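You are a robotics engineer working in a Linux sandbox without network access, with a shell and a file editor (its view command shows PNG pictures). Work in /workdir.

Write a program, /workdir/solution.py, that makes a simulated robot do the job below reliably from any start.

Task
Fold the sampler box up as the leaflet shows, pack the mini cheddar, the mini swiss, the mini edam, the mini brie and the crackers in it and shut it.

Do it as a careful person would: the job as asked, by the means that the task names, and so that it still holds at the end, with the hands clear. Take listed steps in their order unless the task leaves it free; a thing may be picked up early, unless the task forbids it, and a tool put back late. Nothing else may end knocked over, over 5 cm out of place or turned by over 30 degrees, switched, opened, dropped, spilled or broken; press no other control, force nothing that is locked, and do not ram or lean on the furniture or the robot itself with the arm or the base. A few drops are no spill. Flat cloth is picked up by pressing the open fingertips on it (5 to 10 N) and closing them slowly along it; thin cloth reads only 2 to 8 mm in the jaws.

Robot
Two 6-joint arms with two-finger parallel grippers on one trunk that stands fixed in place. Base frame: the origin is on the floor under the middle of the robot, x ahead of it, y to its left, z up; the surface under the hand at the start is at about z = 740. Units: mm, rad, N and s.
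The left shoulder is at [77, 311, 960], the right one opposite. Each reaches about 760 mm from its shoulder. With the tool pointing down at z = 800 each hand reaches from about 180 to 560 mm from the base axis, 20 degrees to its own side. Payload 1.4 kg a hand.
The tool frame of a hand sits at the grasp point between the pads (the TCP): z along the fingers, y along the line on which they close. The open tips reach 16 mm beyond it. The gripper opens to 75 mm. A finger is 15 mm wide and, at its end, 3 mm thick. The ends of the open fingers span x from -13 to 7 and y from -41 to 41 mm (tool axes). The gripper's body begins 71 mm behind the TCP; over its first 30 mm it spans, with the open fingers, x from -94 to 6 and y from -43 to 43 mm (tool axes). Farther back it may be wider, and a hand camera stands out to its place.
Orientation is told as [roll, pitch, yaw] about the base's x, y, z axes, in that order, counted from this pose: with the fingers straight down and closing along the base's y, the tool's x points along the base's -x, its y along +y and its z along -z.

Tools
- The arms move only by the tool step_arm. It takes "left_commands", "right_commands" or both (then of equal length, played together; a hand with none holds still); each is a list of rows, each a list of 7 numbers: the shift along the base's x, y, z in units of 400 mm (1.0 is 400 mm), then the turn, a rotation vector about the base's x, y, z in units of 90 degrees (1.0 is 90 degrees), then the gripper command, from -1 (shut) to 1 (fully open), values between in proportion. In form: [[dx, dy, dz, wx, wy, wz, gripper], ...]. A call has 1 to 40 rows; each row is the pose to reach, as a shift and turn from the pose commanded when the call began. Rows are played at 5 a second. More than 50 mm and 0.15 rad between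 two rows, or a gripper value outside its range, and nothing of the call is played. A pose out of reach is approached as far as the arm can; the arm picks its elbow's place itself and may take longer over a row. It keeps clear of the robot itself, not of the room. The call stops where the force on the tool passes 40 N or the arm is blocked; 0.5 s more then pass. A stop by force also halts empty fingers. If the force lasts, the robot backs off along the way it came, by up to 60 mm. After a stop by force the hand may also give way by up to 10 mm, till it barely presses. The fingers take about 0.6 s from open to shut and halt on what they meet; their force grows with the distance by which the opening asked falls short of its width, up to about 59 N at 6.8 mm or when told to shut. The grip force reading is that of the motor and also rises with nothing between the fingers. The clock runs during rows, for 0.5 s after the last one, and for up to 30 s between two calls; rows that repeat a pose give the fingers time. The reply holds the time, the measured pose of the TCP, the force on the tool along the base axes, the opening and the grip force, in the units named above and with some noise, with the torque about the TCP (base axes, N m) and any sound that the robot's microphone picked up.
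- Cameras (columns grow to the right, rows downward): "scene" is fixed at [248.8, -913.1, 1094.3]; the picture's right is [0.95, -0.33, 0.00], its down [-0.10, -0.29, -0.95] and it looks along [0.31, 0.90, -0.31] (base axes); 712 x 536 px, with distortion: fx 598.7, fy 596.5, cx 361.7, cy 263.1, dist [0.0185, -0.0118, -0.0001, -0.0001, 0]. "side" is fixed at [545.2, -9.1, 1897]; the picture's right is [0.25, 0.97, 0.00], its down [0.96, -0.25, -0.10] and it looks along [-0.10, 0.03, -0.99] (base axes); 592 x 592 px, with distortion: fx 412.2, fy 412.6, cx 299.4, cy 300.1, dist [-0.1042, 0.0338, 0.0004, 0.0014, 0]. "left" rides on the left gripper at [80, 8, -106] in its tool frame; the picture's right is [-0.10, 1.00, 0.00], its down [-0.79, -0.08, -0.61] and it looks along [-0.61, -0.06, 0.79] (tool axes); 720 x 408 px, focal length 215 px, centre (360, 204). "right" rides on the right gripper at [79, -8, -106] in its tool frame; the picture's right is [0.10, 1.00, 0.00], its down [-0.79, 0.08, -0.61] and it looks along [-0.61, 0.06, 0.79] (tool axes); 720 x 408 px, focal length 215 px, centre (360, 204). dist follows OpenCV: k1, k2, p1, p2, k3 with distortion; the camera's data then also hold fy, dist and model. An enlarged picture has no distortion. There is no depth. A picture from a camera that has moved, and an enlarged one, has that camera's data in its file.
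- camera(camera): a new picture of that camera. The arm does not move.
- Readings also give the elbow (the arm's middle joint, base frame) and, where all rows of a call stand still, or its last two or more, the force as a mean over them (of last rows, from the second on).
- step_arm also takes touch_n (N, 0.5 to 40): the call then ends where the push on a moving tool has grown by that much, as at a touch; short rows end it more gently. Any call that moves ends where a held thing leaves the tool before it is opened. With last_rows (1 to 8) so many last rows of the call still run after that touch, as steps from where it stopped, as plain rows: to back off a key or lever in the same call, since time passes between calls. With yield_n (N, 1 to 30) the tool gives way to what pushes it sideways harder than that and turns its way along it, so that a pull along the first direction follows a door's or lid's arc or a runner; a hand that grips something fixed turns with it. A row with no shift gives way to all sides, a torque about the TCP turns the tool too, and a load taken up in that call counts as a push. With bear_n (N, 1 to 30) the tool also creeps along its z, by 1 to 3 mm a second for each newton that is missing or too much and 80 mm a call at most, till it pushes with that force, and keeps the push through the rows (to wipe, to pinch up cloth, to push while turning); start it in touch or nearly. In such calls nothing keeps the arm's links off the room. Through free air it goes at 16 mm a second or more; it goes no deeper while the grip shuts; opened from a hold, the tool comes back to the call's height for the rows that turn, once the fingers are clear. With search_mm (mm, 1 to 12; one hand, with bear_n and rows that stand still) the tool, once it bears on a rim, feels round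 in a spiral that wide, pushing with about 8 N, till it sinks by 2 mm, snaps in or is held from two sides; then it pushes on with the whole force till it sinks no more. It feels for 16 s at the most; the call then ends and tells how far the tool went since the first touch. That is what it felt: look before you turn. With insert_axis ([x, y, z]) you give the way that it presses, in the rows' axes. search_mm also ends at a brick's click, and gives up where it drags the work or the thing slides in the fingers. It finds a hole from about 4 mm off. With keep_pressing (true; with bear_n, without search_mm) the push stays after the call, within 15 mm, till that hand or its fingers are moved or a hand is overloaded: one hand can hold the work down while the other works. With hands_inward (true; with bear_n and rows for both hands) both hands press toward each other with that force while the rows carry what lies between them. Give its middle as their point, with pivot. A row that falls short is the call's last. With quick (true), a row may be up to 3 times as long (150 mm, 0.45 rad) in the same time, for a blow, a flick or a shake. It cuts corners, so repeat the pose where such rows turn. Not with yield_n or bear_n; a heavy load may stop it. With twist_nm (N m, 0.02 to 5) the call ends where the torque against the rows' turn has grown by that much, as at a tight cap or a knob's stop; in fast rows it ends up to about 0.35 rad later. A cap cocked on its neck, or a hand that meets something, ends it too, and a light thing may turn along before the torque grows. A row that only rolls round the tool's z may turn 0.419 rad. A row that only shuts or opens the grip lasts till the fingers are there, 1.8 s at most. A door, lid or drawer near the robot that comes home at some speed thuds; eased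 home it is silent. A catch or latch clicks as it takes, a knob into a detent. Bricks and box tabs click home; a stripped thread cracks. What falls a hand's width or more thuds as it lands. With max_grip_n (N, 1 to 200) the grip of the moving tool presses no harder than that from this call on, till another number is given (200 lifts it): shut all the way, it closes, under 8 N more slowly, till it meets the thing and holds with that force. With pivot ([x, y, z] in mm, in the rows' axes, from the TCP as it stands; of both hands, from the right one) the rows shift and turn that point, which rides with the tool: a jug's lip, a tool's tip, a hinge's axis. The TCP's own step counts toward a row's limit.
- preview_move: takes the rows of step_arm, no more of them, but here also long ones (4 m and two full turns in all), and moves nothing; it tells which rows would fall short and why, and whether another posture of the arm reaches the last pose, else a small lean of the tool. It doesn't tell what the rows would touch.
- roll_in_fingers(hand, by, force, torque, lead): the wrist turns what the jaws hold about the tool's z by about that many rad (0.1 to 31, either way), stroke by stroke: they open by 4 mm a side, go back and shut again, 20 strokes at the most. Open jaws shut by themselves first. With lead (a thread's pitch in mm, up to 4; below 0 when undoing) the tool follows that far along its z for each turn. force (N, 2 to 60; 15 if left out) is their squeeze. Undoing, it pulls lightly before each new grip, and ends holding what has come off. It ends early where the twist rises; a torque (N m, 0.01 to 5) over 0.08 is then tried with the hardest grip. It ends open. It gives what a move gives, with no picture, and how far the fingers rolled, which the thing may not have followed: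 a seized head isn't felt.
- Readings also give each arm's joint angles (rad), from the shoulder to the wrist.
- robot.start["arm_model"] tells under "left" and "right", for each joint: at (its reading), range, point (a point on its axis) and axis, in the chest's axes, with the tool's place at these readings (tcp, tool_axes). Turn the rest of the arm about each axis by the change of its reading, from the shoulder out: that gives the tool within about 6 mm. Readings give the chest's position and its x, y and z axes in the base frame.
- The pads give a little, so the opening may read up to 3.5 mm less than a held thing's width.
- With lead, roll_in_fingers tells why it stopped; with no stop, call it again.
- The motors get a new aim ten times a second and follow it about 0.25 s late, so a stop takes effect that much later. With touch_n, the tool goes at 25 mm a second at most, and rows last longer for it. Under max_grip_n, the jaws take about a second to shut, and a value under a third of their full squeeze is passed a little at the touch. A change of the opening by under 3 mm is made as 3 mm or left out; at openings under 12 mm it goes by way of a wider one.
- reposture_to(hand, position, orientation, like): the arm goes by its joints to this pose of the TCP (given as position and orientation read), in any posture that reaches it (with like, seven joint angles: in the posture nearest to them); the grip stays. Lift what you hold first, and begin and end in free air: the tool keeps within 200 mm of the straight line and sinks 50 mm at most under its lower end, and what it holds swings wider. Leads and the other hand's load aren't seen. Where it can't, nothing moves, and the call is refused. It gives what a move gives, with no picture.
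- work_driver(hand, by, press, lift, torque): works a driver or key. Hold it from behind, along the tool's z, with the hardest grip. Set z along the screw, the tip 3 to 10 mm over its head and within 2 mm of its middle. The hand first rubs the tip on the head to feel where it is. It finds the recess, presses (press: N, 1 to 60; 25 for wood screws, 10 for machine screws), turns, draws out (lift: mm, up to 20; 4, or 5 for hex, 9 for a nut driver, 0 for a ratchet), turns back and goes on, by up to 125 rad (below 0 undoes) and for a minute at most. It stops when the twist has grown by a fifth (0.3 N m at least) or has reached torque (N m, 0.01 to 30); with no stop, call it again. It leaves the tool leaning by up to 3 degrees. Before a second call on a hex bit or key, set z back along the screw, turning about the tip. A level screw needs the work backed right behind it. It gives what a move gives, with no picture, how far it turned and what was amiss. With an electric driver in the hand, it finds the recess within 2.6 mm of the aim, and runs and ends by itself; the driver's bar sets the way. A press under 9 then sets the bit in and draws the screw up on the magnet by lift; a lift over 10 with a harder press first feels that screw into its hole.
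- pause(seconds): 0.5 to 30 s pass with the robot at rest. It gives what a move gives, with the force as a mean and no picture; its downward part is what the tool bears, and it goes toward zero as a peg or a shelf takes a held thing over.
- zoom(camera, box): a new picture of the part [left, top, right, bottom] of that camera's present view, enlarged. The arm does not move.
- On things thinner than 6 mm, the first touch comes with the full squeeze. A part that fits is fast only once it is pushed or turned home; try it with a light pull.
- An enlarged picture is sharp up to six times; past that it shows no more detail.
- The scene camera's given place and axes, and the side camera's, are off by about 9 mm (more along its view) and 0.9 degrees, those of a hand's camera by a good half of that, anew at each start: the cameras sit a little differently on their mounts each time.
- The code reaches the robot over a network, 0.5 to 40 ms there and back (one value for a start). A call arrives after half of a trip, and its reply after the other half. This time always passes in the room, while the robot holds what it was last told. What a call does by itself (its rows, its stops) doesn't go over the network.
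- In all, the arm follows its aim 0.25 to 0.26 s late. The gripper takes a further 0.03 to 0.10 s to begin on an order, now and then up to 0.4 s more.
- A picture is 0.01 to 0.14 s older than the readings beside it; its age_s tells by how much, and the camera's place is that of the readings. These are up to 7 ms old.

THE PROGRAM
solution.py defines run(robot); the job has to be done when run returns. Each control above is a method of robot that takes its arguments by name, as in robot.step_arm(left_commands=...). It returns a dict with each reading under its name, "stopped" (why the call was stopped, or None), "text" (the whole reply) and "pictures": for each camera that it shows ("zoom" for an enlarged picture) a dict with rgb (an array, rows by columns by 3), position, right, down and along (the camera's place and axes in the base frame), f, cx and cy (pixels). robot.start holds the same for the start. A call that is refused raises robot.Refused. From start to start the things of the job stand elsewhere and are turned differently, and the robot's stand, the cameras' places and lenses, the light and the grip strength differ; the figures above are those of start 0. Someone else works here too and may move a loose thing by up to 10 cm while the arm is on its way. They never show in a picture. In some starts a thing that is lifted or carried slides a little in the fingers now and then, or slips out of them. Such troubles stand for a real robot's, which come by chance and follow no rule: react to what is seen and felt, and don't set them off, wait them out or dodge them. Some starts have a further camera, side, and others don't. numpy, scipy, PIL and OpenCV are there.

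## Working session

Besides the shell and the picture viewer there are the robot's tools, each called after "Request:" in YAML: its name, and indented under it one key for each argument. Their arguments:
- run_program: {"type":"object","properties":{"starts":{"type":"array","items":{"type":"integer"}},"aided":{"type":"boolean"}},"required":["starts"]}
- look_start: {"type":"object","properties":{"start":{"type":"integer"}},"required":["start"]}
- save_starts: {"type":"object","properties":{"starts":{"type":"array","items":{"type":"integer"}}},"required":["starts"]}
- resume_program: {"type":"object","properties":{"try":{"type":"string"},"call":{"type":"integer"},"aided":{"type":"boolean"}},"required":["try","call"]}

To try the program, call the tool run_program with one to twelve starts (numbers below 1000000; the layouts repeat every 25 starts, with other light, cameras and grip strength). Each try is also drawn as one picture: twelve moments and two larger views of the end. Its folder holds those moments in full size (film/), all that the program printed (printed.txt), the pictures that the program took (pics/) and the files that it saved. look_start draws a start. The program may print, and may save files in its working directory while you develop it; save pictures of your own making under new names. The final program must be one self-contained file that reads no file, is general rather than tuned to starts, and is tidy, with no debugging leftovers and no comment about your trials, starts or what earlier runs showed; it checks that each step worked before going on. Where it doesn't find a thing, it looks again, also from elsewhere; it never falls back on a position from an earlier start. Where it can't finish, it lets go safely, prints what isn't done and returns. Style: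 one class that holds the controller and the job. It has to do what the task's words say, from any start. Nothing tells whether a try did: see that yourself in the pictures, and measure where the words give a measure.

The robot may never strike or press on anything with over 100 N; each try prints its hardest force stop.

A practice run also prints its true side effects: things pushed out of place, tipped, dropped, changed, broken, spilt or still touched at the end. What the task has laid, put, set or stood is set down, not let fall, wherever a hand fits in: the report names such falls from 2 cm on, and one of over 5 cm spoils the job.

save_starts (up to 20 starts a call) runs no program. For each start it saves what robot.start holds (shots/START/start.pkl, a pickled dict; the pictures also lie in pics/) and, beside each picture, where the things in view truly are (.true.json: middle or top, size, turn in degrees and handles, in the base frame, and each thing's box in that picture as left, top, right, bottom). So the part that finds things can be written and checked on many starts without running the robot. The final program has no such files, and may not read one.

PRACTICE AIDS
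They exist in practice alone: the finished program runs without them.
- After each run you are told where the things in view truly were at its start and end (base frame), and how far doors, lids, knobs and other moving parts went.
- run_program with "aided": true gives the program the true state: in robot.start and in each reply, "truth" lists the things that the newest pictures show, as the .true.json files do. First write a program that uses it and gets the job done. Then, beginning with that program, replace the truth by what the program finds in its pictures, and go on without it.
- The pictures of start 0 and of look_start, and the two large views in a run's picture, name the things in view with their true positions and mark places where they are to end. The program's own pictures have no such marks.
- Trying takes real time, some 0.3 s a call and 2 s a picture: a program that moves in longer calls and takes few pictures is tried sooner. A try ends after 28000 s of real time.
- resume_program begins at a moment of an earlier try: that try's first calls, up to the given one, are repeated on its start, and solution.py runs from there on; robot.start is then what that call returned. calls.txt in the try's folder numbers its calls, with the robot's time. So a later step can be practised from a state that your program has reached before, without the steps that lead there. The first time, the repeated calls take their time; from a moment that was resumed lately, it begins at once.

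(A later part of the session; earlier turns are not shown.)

View /workdir/dev/m.png

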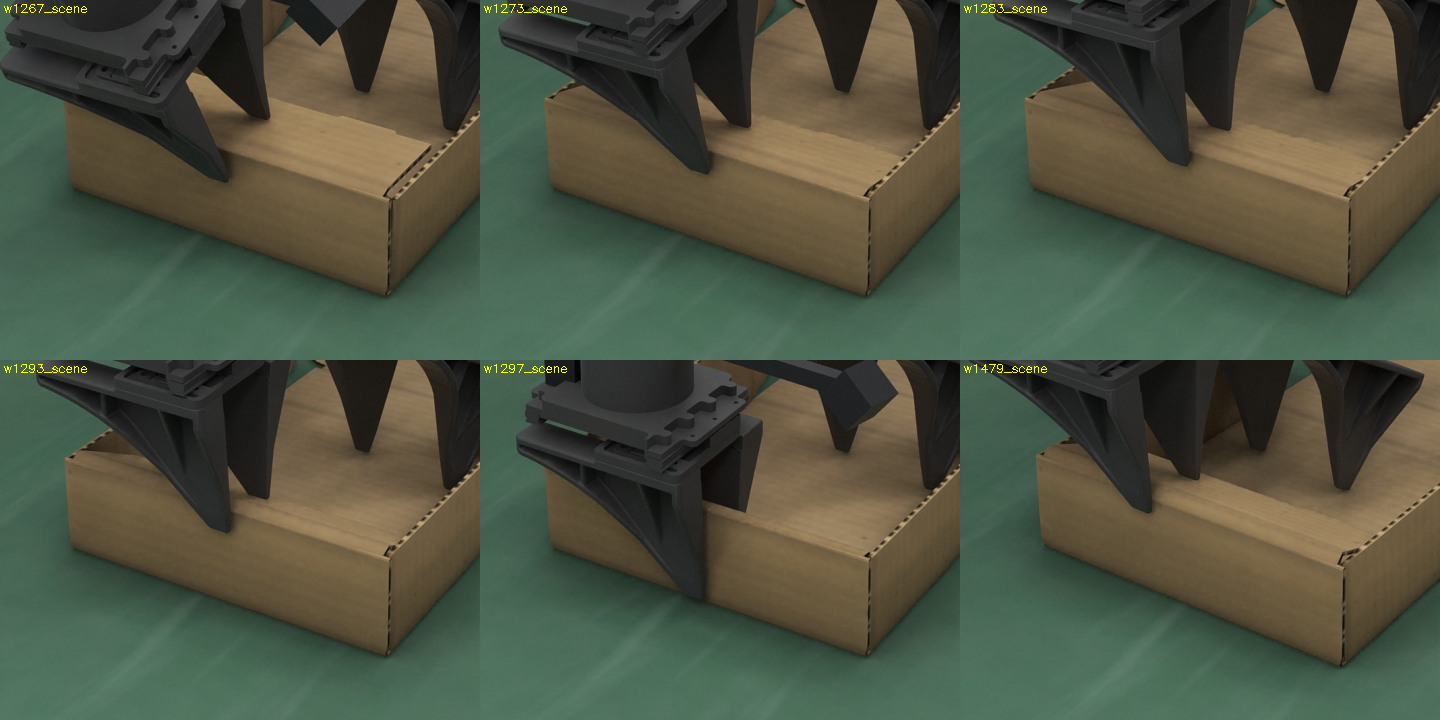

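```bash
cd /workdir; wc -l src/*.py dev/*.py
```

```text
   419 src/geometry.py
   410 src/job.py
   155 src/planner.py
   196 src/rig.py
   116 src/sight.py
   399 src/strokes.py
   176 src/vision.py
    20 dev/band.py
   601 dev/core.py
     9 dev/crop.py
    15 dev/d2.py
    28 dev/dry.py
    36 dev/errmodel.py
    22 dev/errmodel2.py
   106 dev/exp.py
    28 dev/f2.py
    19 dev/f3.py
    35 dev/feas.py
    14 dev/geo.py
    54 dev/handfit.py
    26 dev/ident.py
    29 dev/jc.py
   514 dev/job.py
   136 dev/lab.py
    27 dev/lay.py
    92 dev/lib.py
    52 dev/model.py
    17 dev/montage.py
   115 dev/pack.py
     3 dev/pic.py
   236 dev/plan.py
    21 dev/rect.py
     5 dev/t1.py
    14 dev/t2.py
     7 dev/t3.py
    11 dev/t4.py
    31 dev/t5.py
    15 dev/t6.py
     9 dev/t7.py
     8 dev/t8.py
    10 dev/t_cal.py
    15 dev/t_core.py
    10 dev/t_edge.py
     8 dev/t_g4.py
    30 dev/t_guard.py
    30 dev/t_guard2.py
    24 dev/t_guard3.py
     9 dev/t_plan.py
    16 dev/t_tips.py
     6 dev/tb.py
    14 dev/tips.py
     9 dev/tl.py
    12 dev/truths.py
   164 dev/vision.py
    27 dev/why.py
  4610 total
```

```bash
cd /workdir; cat src/geometry.py
```

```text
import re
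from contextlib import suppress
from copy import copy
from functools import partial
from itertools import islice, product
from types import SimpleNamespace

import cv2
import numpy as np
from scipy.optimize import least_squares
from scipy.spatial.transform import Rotation

HANDS = ("left", "right")
OTHER = {"left": "right", "right": "left"}
TABLE = 740.0
AHEAD, ACROSS, UP = np.eye(3)
LEVEL = np.array([1.0, 1.0, 0.0])
rad = np.radians


class Setback(Exception):
    """A step did not go as planned."""


class Stuck(Exception):
    """The job cannot be finished."""


# ------------------------------------------------------------------ vectors
# Where a batch is worked on at once, a number becomes a column (n, 1) and a vector an array (n, 3).


def vec(*parts):
    return np.concatenate(np.broadcast_arrays(*map(np.atleast_1d, parts)), -1).astype(float)


def dot(a, b):
    return np.sum(a * b, -1, keepdims=True)


def norm(v):
    return np.linalg.norm(v, axis=-1)


def unit(v):
    return v / np.maximum(norm(v), 1e-12)[..., None]


def sin(degrees):
    return np.sin(rad(degrees))


def cos(degrees):
    return np.cos(rad(degrees))


def wrapped(angle):
    return (angle + np.pi) % (2 * np.pi) - np.pi


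def ramp(value, low, high):
    return np.clip((value - low) / (high - low), 0, 1)


def turn(v):
    return Rotation.from_rotvec(np.reshape(v, (-1, 3))).as_matrix().reshape(*np.shape(v), 3)


def turn_of(R):
    return Rotation.from_matrix(R).as_rotvec()


def running_turns(R):
    """Rotation vectors of a smooth sequence of rotations, without a jump at half a turn."""
    turns = turn_of(R)
    for i in range(1, len(turns)):
        if norm(turns[i] - turns[i - 1]) > np.pi:
            turns[i] -= 2 * np.pi * unit(turns[i])
    return turns


def apply(R, v):
    return (R @ np.asarray(v, float)[..., None])[..., 0]


def nearest_rotation(M):
    u, _, vt = np.linalg.svd(M)
    return u @ vt


def angle_about(axis, a, b):
    return np.arctan2(dot(axis, np.cross(a, b)), dot(a, b) - dot(a, axis) * dot(b, axis))


def changed(thing, **fields):
    return SimpleNamespace(**{**vars(thing), **fields})


# ------------------------------------------------------------------ the box and the goods
# A place is (x, y, yaw) on the table. In the box's own frame, x runs across it and y toward the lid.

CARD = 3.0
ITEM_HEIGHT = 22.0
LEAFLET = SimpleNamespace(width=427.0, length=275.0, slope=53.0)


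def mirrored(outline, sx, sy=1):
    points = [(sx * x, sy * y) for x, y in outline]
    return points if sx * sy > 0 else points[::-1]


def symmetric(half):
    return half + mirrored(half, -1)


def blank_panels():
    """The panels of the flat blank, each with its parent, a point and the axis of its crease, and its outline."""
    side = [(96.5, -98.2), (149.8, -98.2), (149.8, 98.2), (96.5, 98.2)]
    ear = [(99.7, 98.2), (147.7, 98.2), (147.7, 138.6), (137.5, 158.2), (99.7, 158.2)]
    wing = [(91.8, 161.2), (100.5, 162.8), (109.5, 168.3), (118.8, 178.5), (127.5, 191.5),
            (136.8, 210), (136.8, 322.5), (91.8, 341.2)]
    inner = [(35.3, -212.6), (39, -215.7), (68, -215.7), (71.7, -212.6), (90.5, -212.6), (93.7, -161.3)]
    panels = {
        "base": (None, (0, 0), (0, 0), symmetric([(96.5, -101.6), (96.5, 101.5)])),
        "front": ("base", (0, -101.6), (-1, 0), symmetric([(98, -154.7), (98, -101.6)])),
        "top": ("front", (0, -154.7), (-1, 0), symmetric([(93.7, -161.3), (94, -154.7)])),
        "inner": ("top", (0, -161.3), (-1, 0), symmetric(inner)),
        "back": ("base", (0, 101.5), (1, 0), symmetric([(96.5, 101.5), (96.5, 154.4)])),
        "lid": ("back", (0, 154.4), (1, 0), symmetric([(92.5, 154.4), (92.5, 347.5)])),
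        "flap": ("lid", (0, 347.5), (1, 0), symmetric([(87.3, 347.5), (75.2, 392)])),
    }
    for s, tag in ((1, "+"), (-1, "-")):
        panels["side" + tag] = ("base", (96.5 * s, 0), (0, -s), mirrored(side, s))
        panels["front ear" + tag] = ("side" + tag, (0, -98.2), (-1, 0), mirrored(ear, s, -1))
        panels["back ear" + tag] = ("side" + tag, (0, 98.2), (1, 0), mirrored(ear, s))
        panels["wing" + tag] = ("lid", (91.8 * s, 0), (0, -s), mirrored(wing, s))
    return {name: SimpleNamespace(parent=parent, point=vec(*point, 0), axis=vec(*axis, 0), out=np.cross(UP, vec(*axis, 0)),
                                  outline=np.array(outline, np.float32))
            for name, (parent, point, axis, outline) in panels.items()}


def cuboid(length, width):
    return SimpleNamespace(outline=np.array(symmetric([(length / 2, -width / 2), (length / 2, width / 2)])),
                           grip=0.0, width=width, turns=(0, 180))


def wedge(width):
    half = [(-37, -6.5), (29, -width / 2), (37, -13.5)]
    return SimpleNamespace(outline=np.array(half + mirrored(half, 1, -1)), grip=8.0, width=0.85 * width, turns=(0,))


PANELS = blank_panels()
CREASES = list(PANELS)[1:]
SIDES, WINGS = ("side+", "side-"), ("wing+", "wing-")
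EARS = ("front ear+", "front ear-", "back ear+", "back ear-")
ROLLED = ("front", "top", "inner")
ITEMS = {"crackers": cuboid(75, 42), "edam": wedge(46), "swiss": wedge(46), "brie": wedge(48), "cheddar": cuboid(66, 40)}


def frame_at(place):
    place = np.asarray(place, float)
    return turn(UP * place[..., 2:3]), place * LEVEL + TABLE * UP


def panel_frames(place, angles):
    """Axes and origin of each panel's mid-plane for crease angles in degrees."""
    axes, origin = frame_at(place)
    frames = {"base": (axes, origin + UP * CARD / 2)}
    for name in CREASES:
        panel = PANELS[name]
        R, t = frames[panel.parent]
        axes = R @ turn(panel.axis * rad(angles[name]))
        frames[name] = (axes, t + (R - axes) @ panel.point)
    return frames


def subtree(name):
    return [name] + [n for child in CREASES if PANELS[child].parent == name for n in subtree(child)]


def rest_angle(folded):
    """The angle to which a crease springs back."""
    return max(0.0, 0.59 * (folded - 10))


# A block is a cuboid: (axes, middle, half sizes).


def panel_block(name, frame):
    low, high = PANELS[name].outline.min(0), PANELS[name].outline.max(0)
    return frame[0], frame[1] + frame[0] @ np.r_[(low + high) / 2, 0], np.r_[(high - low) / 2, CARD / 2]


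def item_blocks(name, place, margin=1.0):
    (axes, origin), outline = frame_at(place), ITEMS[name].outline
    cuts = np.linspace(outline[:, 0].min(), outline[:, 0].max(), 2 if len(outline) == 4 else 6)
    edge = np.array(sorted(map(tuple, outline[outline[:, 1] > 0])))
    return [(axes, origin + axes[:, 0] * (a + b) / 2 + UP * ITEM_HEIGHT / 2,
             np.r_[(b - a) / 2, np.interp([a, (a + b) / 2, b], *edge.T).max(), ITEM_HEIGHT / 2] + margin)
            for a, b in zip(cuts, cuts[1:])]


def leaflet_block(place):
    axes, foot = frame_at(place)
    axes = axes @ turn(-ACROSS * rad(LEAFLET.slope))
    return axes, foot + axes @ [LEAFLET.length / 2, 0, -28], vec(LEAFLET.length / 2, LEAFLET.width / 2, 28) + 4


def block_room(block, centres, radii=0.0):
    """Free room between each ball and a block."""
    axes, middle, half = block
    x, y, z = np.moveaxis(np.abs((centres - middle[..., None, :]) @ axes) - half, -1, 0)
    outside = np.sqrt(np.maximum(x, 0) ** 2 + np.maximum(y, 0) ** 2 + np.maximum(z, 0) ** 2)
    return outside + np.minimum(np.maximum(np.maximum(x, y), z), 0) - radii


# ------------------------------------------------------------------ the arms

DOWN = np.diag([-1.0, 1.0, -1.0])
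JOINTS = [0, 1, 3, 4, 5, 6]
TIP = 15.0

# The joints' servos: gain (N m / rad), dead band of friction and its growth with load, flex and play.
GAIN = np.array([80.0, 80.0, 80.0, 10.0, 10.0, 10.0])
BAND = rad([0.38, 0.52, 0.95, 0.78, 0.72, 0.80])
BAND_PER_NM = rad([0.0, 0.10, 0.0, 0.4, 0.6, 0.0])
FLEX_PER_NM = rad([0.06, 0.05, 0.07, 0.6, 0.5, 0.5])
PLAY = rad([0.18, 0.07, 0.03, 0.08, 0.12, 0.11])
HURRY = np.array([0, 0, 0, 0.6, 0.6, 0.6])
STAND_LEAN = rad(-0.8)


def arm_from(model, chest):
    points, axes = np.array(model["point"])[JOINTS] + chest, unit(np.array(model["axis"])[JOINTS])
    return SimpleNamespace(at=np.array(model["at"])[JOINTS], range=np.array(model["range"])[JOINTS], points=points, axes=axes,
                           tcp=np.array(model["tcp"]) + chest, tool=nearest_rotation(np.array(model["tool_axes"]).T),
                           wrist=points[4] + axes[4] * ((points[5] - points[4]) @ axes[4]),
                           offset=np.zeros(6), stand=(np.eye(3), np.zeros(3)))


def forward(arm, q):
    """Tool place and axes, joint points and joint axes for joint angles of shape (..., 6)."""
    steps = turn((q - arm.at)[..., None] * arm.axes)
    R, t = np.broadcast_to(arm.stand[0], q.shape[:-1] + (3, 3)), arm.stand[1]
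    points, axes = [], []
    for i in range(6):
        points.append(R @ arm.points[i] + t)
        axes.append(R @ arm.axes[i])
        R = R @ steps[..., i, :, :]
        t = points[-1] - R @ arm.points[i]
    return R @ arm.tcp + t, R @ arm.tool, np.stack(points, -2), np.stack(axes, -2)


def inverse(arm, p, R):
    """Elbow-up joint angles for poses of the tool, and how far (rad) each stays inside the arm's limits."""
    p, R = (p - arm.stand[1]) @ arm.stand[0], arm.stand[0].T @ R
    normal, foot = arm.axes[1], arm.points[0]
    radial = np.cross(normal, UP)
    wrist = p + R @ (arm.tool.T @ (arm.wrist - arm.tcp))
    swing = angle_about(UP, radial, wrist - foot)
    back = turn(-swing * UP)
    wrist, rest = apply(back, wrist - foot) + foot, back @ R @ arm.tool.T
    tilt_axis = unit(np.cross(normal, rest @ arm.axes[5])) * np.sign(np.cross(normal, arm.axes[5]) @ arm.axes[4])
    pitch = angle_about(normal, arm.axes[4], tilt_axis)
    rest = turn(-pitch * normal) @ rest
    tilt = angle_about(arm.axes[4], arm.axes[5], rest @ arm.axes[5])
    rest = turn(-tilt * arm.axes[4]) @ rest
    roll = angle_about(arm.axes[5], arm.tool[:, 0], rest @ arm.tool[:, 0])

    def flat(v):
        return dot(v, radial) - 1j * dot(v, UP)

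    upper, fore = flat(arm.points[2] - arm.points[1]), flat(arm.points[3] - arm.points[2])
    goal = flat(wrist - arm.points[1]) - flat(arm.wrist - arm.points[3]) * np.exp(1j * pitch)
    cosine = (abs(goal) ** 2 - abs(upper) ** 2 - abs(fore) ** 2) / (2 * abs(upper) * abs(fore))
    bend = np.arccos(np.clip(cosine, -1, 1))
    elbow = bend - np.angle(fore / upper)
    shoulder = np.angle(goal / (upper + fore * np.exp(1j * elbow)))
    middle = arm.range.mean(1)
    q = middle + wrapped(arm.at + vec(swing * arm.axes[0][2], shoulder, elbow, pitch - shoulder - elbow, tilt, roll) - middle)
    return q, np.minimum(joint_room(arm, q), np.where(cosine < 1, bend - 0.2, 0.8 - cosine)[..., 0])


def joint_room(arm, q):
    return np.minimum(q - arm.range[:, 0], arm.range[:, 1] - q).min(-1)


def gravity_torque(arm, q):
    p, R, points, axes = forward(arm, q)
    masses = ((1, (points[..., 1, :] + points[..., 2, :]) / 2, 1.47), (2, (points[..., 2, :] + points[..., 3, :]) / 2, 0.98),
              (3, (points[..., 3, :] + points[..., 4, :]) / 2, 0.47), (4, points[..., 5, :], 0.40),
              (5, p + R @ vec(-35, 0, -90), 0.70))
    lever = np.cross(UP, axes)
    return sum(-9.81e-3 * kg * np.sum(lever * (centre[..., None, :] - points), -1) * (np.arange(6) <= link)
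               for link, centre, kg in masses)


def push_offsets(arm, q, pushes):
    """How far the joint commands must lead for the tool to give a force (N) and a torque about the TCP (N mm)."""
    p, _, points, axes = forward(arm, q)
    torques = np.cross(p[..., None, :] - points, pushes[..., None, :3]) + pushes[..., None, 3:]
    return np.sum(axes * torques, -1) / 1000 * (1 / GAIN + FLEX_PER_NM)


def finger_balls(side):
    """Balls (x, y, z, radius, side) in the tool's frame that fill a shut finger."""
    balls = []
    for z in (14, 8, 1, -8, -19, -32, -52):
        r, heel = 1.5 + 0.15 * (15 - z), np.interp(z, [-44, -35, -20, 0, 16], [-95, -62, -40, -20, -7])
        balls += [(x, side * r, z, r, side) for x in np.linspace(heel + r, 7 - r, int((7 - heel) / max(2 * r, 8)) + 1)]
    return balls


HAND_BALLS = np.array(finger_balls(1) + finger_balls(-1) + [(x, y, -78, 22, 0) for x in (-75, -45, -15) for y in (-22, 22)]
                      + [(-45, 0, z, 32, 0) for z in (-110, -145, -180)]
                      + [(15, 0, -122, 12, 0), (45, 0, -122, 12, 0), (87, 0, -117, 22, 0)])
IS_TIP = HAND_BALLS[:, 2] > 0
GUARD_BALLS = np.array([(-45, 0, -166, 35), (-45, 0, -125, 35), (80, 0, -110, 18)]
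                       + [(x, y, -80, 30) for x in (-70, -18) for y in (-20, 20)]
                       + [(-5, y, z, 22) for y in (-20, 20) for z in (0, -40)], float)
CHEST = (np.eye(3), vec(-13, 0, 847.5), vec(187, 430, 47.5))


def hand_balls(p, R, gap):
    """Centres (..., n, 3) and radii of balls that fill the hand."""
    local = HAND_BALLS[:, :3] + (gap * HAND_BALLS[:, 4] / 2)[..., None] * ACROSS
    return p[..., None, :] + local @ np.swapaxes(R, -1, -2), HAND_BALLS[:, 3]


def arm_balls(arm, q):
    """Balls that cover the arm and half the room that it keeps from the other one."""
    p, R, points, axes = forward(arm, q)
    normal, wrist = axes[..., 1, :], points[..., 4, :]
    shoulder, elbow, fore = (points[..., i, :] - normal * dot(points[..., i, :] - wrist, normal) for i in (1, 2, 3))
    crook = elbow + 30 * np.cross(unit(fore - elbow), normal)
    links = ([(shoulder + u * (elbow - shoulder), 56) for u in (0.5, 0.7, 0.85)] + [(elbow, 68), (fore, 54), (wrist, 48)]
             + [(crook + u * (fore - crook), 45) for u in np.arange(0.15, 0.95, 0.15)] + [((fore + wrist) / 2, 48)])
    hand = p[..., None, :] + GUARD_BALLS[:, :3] @ np.swapaxes(R, -1, -2)
    return np.concatenate([np.stack([c for c, _ in links], -2), hand], -2), np.r_[[r for _, r in links], GUARD_BALLS[:, 3]]


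def apart(first, second):
    """Free room between two sets of balls."""
    (a, a_radii), (b, b_radii) = first, second
    squares = dot(a, a) + np.swapaxes(dot(b, b), -1, -2) - 2 * a @ np.swapaxes(b, -1, -2)
    return (np.sqrt(np.maximum(squares, 0)) - (a_radii[:, None] + b_radii)).min((-1, -2))


def chest_room(balls):
    return block_room(CHEST, *balls)[..., 3:].min(-1)


# ------------------------------------------------------------------ strokes
# A stroke is a list of keys. A key's angles are those that the box's creases have when the hand is there.


def key(tip, R, gap, push=0.0, step=6.0, touch=(0, 0), angles=None, couple=0.0, opening=None):
    """A pose on a stroke: the spot touch (tool x, finger -1, 0 or 1) of the fingertips is at tip and pushes."""
    offset, push = vec(touch[0], touch[1] * gap / 2, TIP), push * np.ones(3)
    wrench = np.concatenate(np.broadcast_arrays(push, np.cross(apply(R, offset), push) + couple), -1)
    return SimpleNamespace(tip=tip, R=R, offset=offset, push=wrench, gap=gap, opening=gap if opening is None else opening,
                           step=step, angles=angles or {})


def key_row(k, i):
    """One key, or several, out of a batch."""
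    def row(value):
        return value if np.ndim(value) < 2 else value[i, 0] if np.ndim(i) == 0 and value.shape[1] == 1 else value[i]

    fields = {name: row(value) for name, value in vars(k).items() if name not in ("R", "angles")}
    return SimpleNamespace(**fields, R=k.R[i] if k.R.ndim > 2 else k.R, angles={name: row(a) for name, a in k.angles.items()})


def raised(k, height, shift=0.0, step=18.0):
    return changed(k, tip=k.tip + height * UP + shift, step=step)


def pushing(k, share):
    return changed(k, push=share * k.push)


def hand_axes(closing, lean=0.0, pitch=0.0, flip=1, skew=0.0):
    """Tool axes with the finger flip on the side closing, the hand leaning to that side and pitched to its camera."""
    closing = apply(turn(UP * rad(skew)), unit(closing * LEVEL))
    along = np.cross(UP, closing)
    upright = np.stack(np.broadcast_arrays(flip * along, flip * closing, -UP), -1)
    return turn(along * rad(lean)) @ upright @ turn(-ACROSS * rad(pitch))


def low_corner(pitch):
    """The tool x of the fingertips' lowest spot."""
    return np.interp(pitch, [-4, 4], [-5, 5.5])


def spread(values, weight=0.0, best=0.0):
    """Choices with their costs."""
    return {v: weight * abs(v - best) for v in values}


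def merit(margin):
    return 4 * np.minimum(margin, 1) + 0.5 * np.clip(margin - 1, 0, 1.5)


def plan_of(strokes=(), margin=-np.inf, cost=0.0):
    """Strokes that go together; a margin of 1 is enough."""
    return SimpleNamespace(strokes=strokes, margin=margin, score=merit(margin) - cost)


def best_plan(plans):
    return max(plans, key=lambda plan: plan.score, default=plan_of())


def best_alone(strokes):
    return best_plan(plan_of([s], s.margin, s.cost) for s in strokes)


def step(label, home, plan, action):
    """A step of the job: home is where the box best lies for it, and plan gives the strokes for action."""
    return SimpleNamespace(label=label, home=home, plan=plan, action=action)
```

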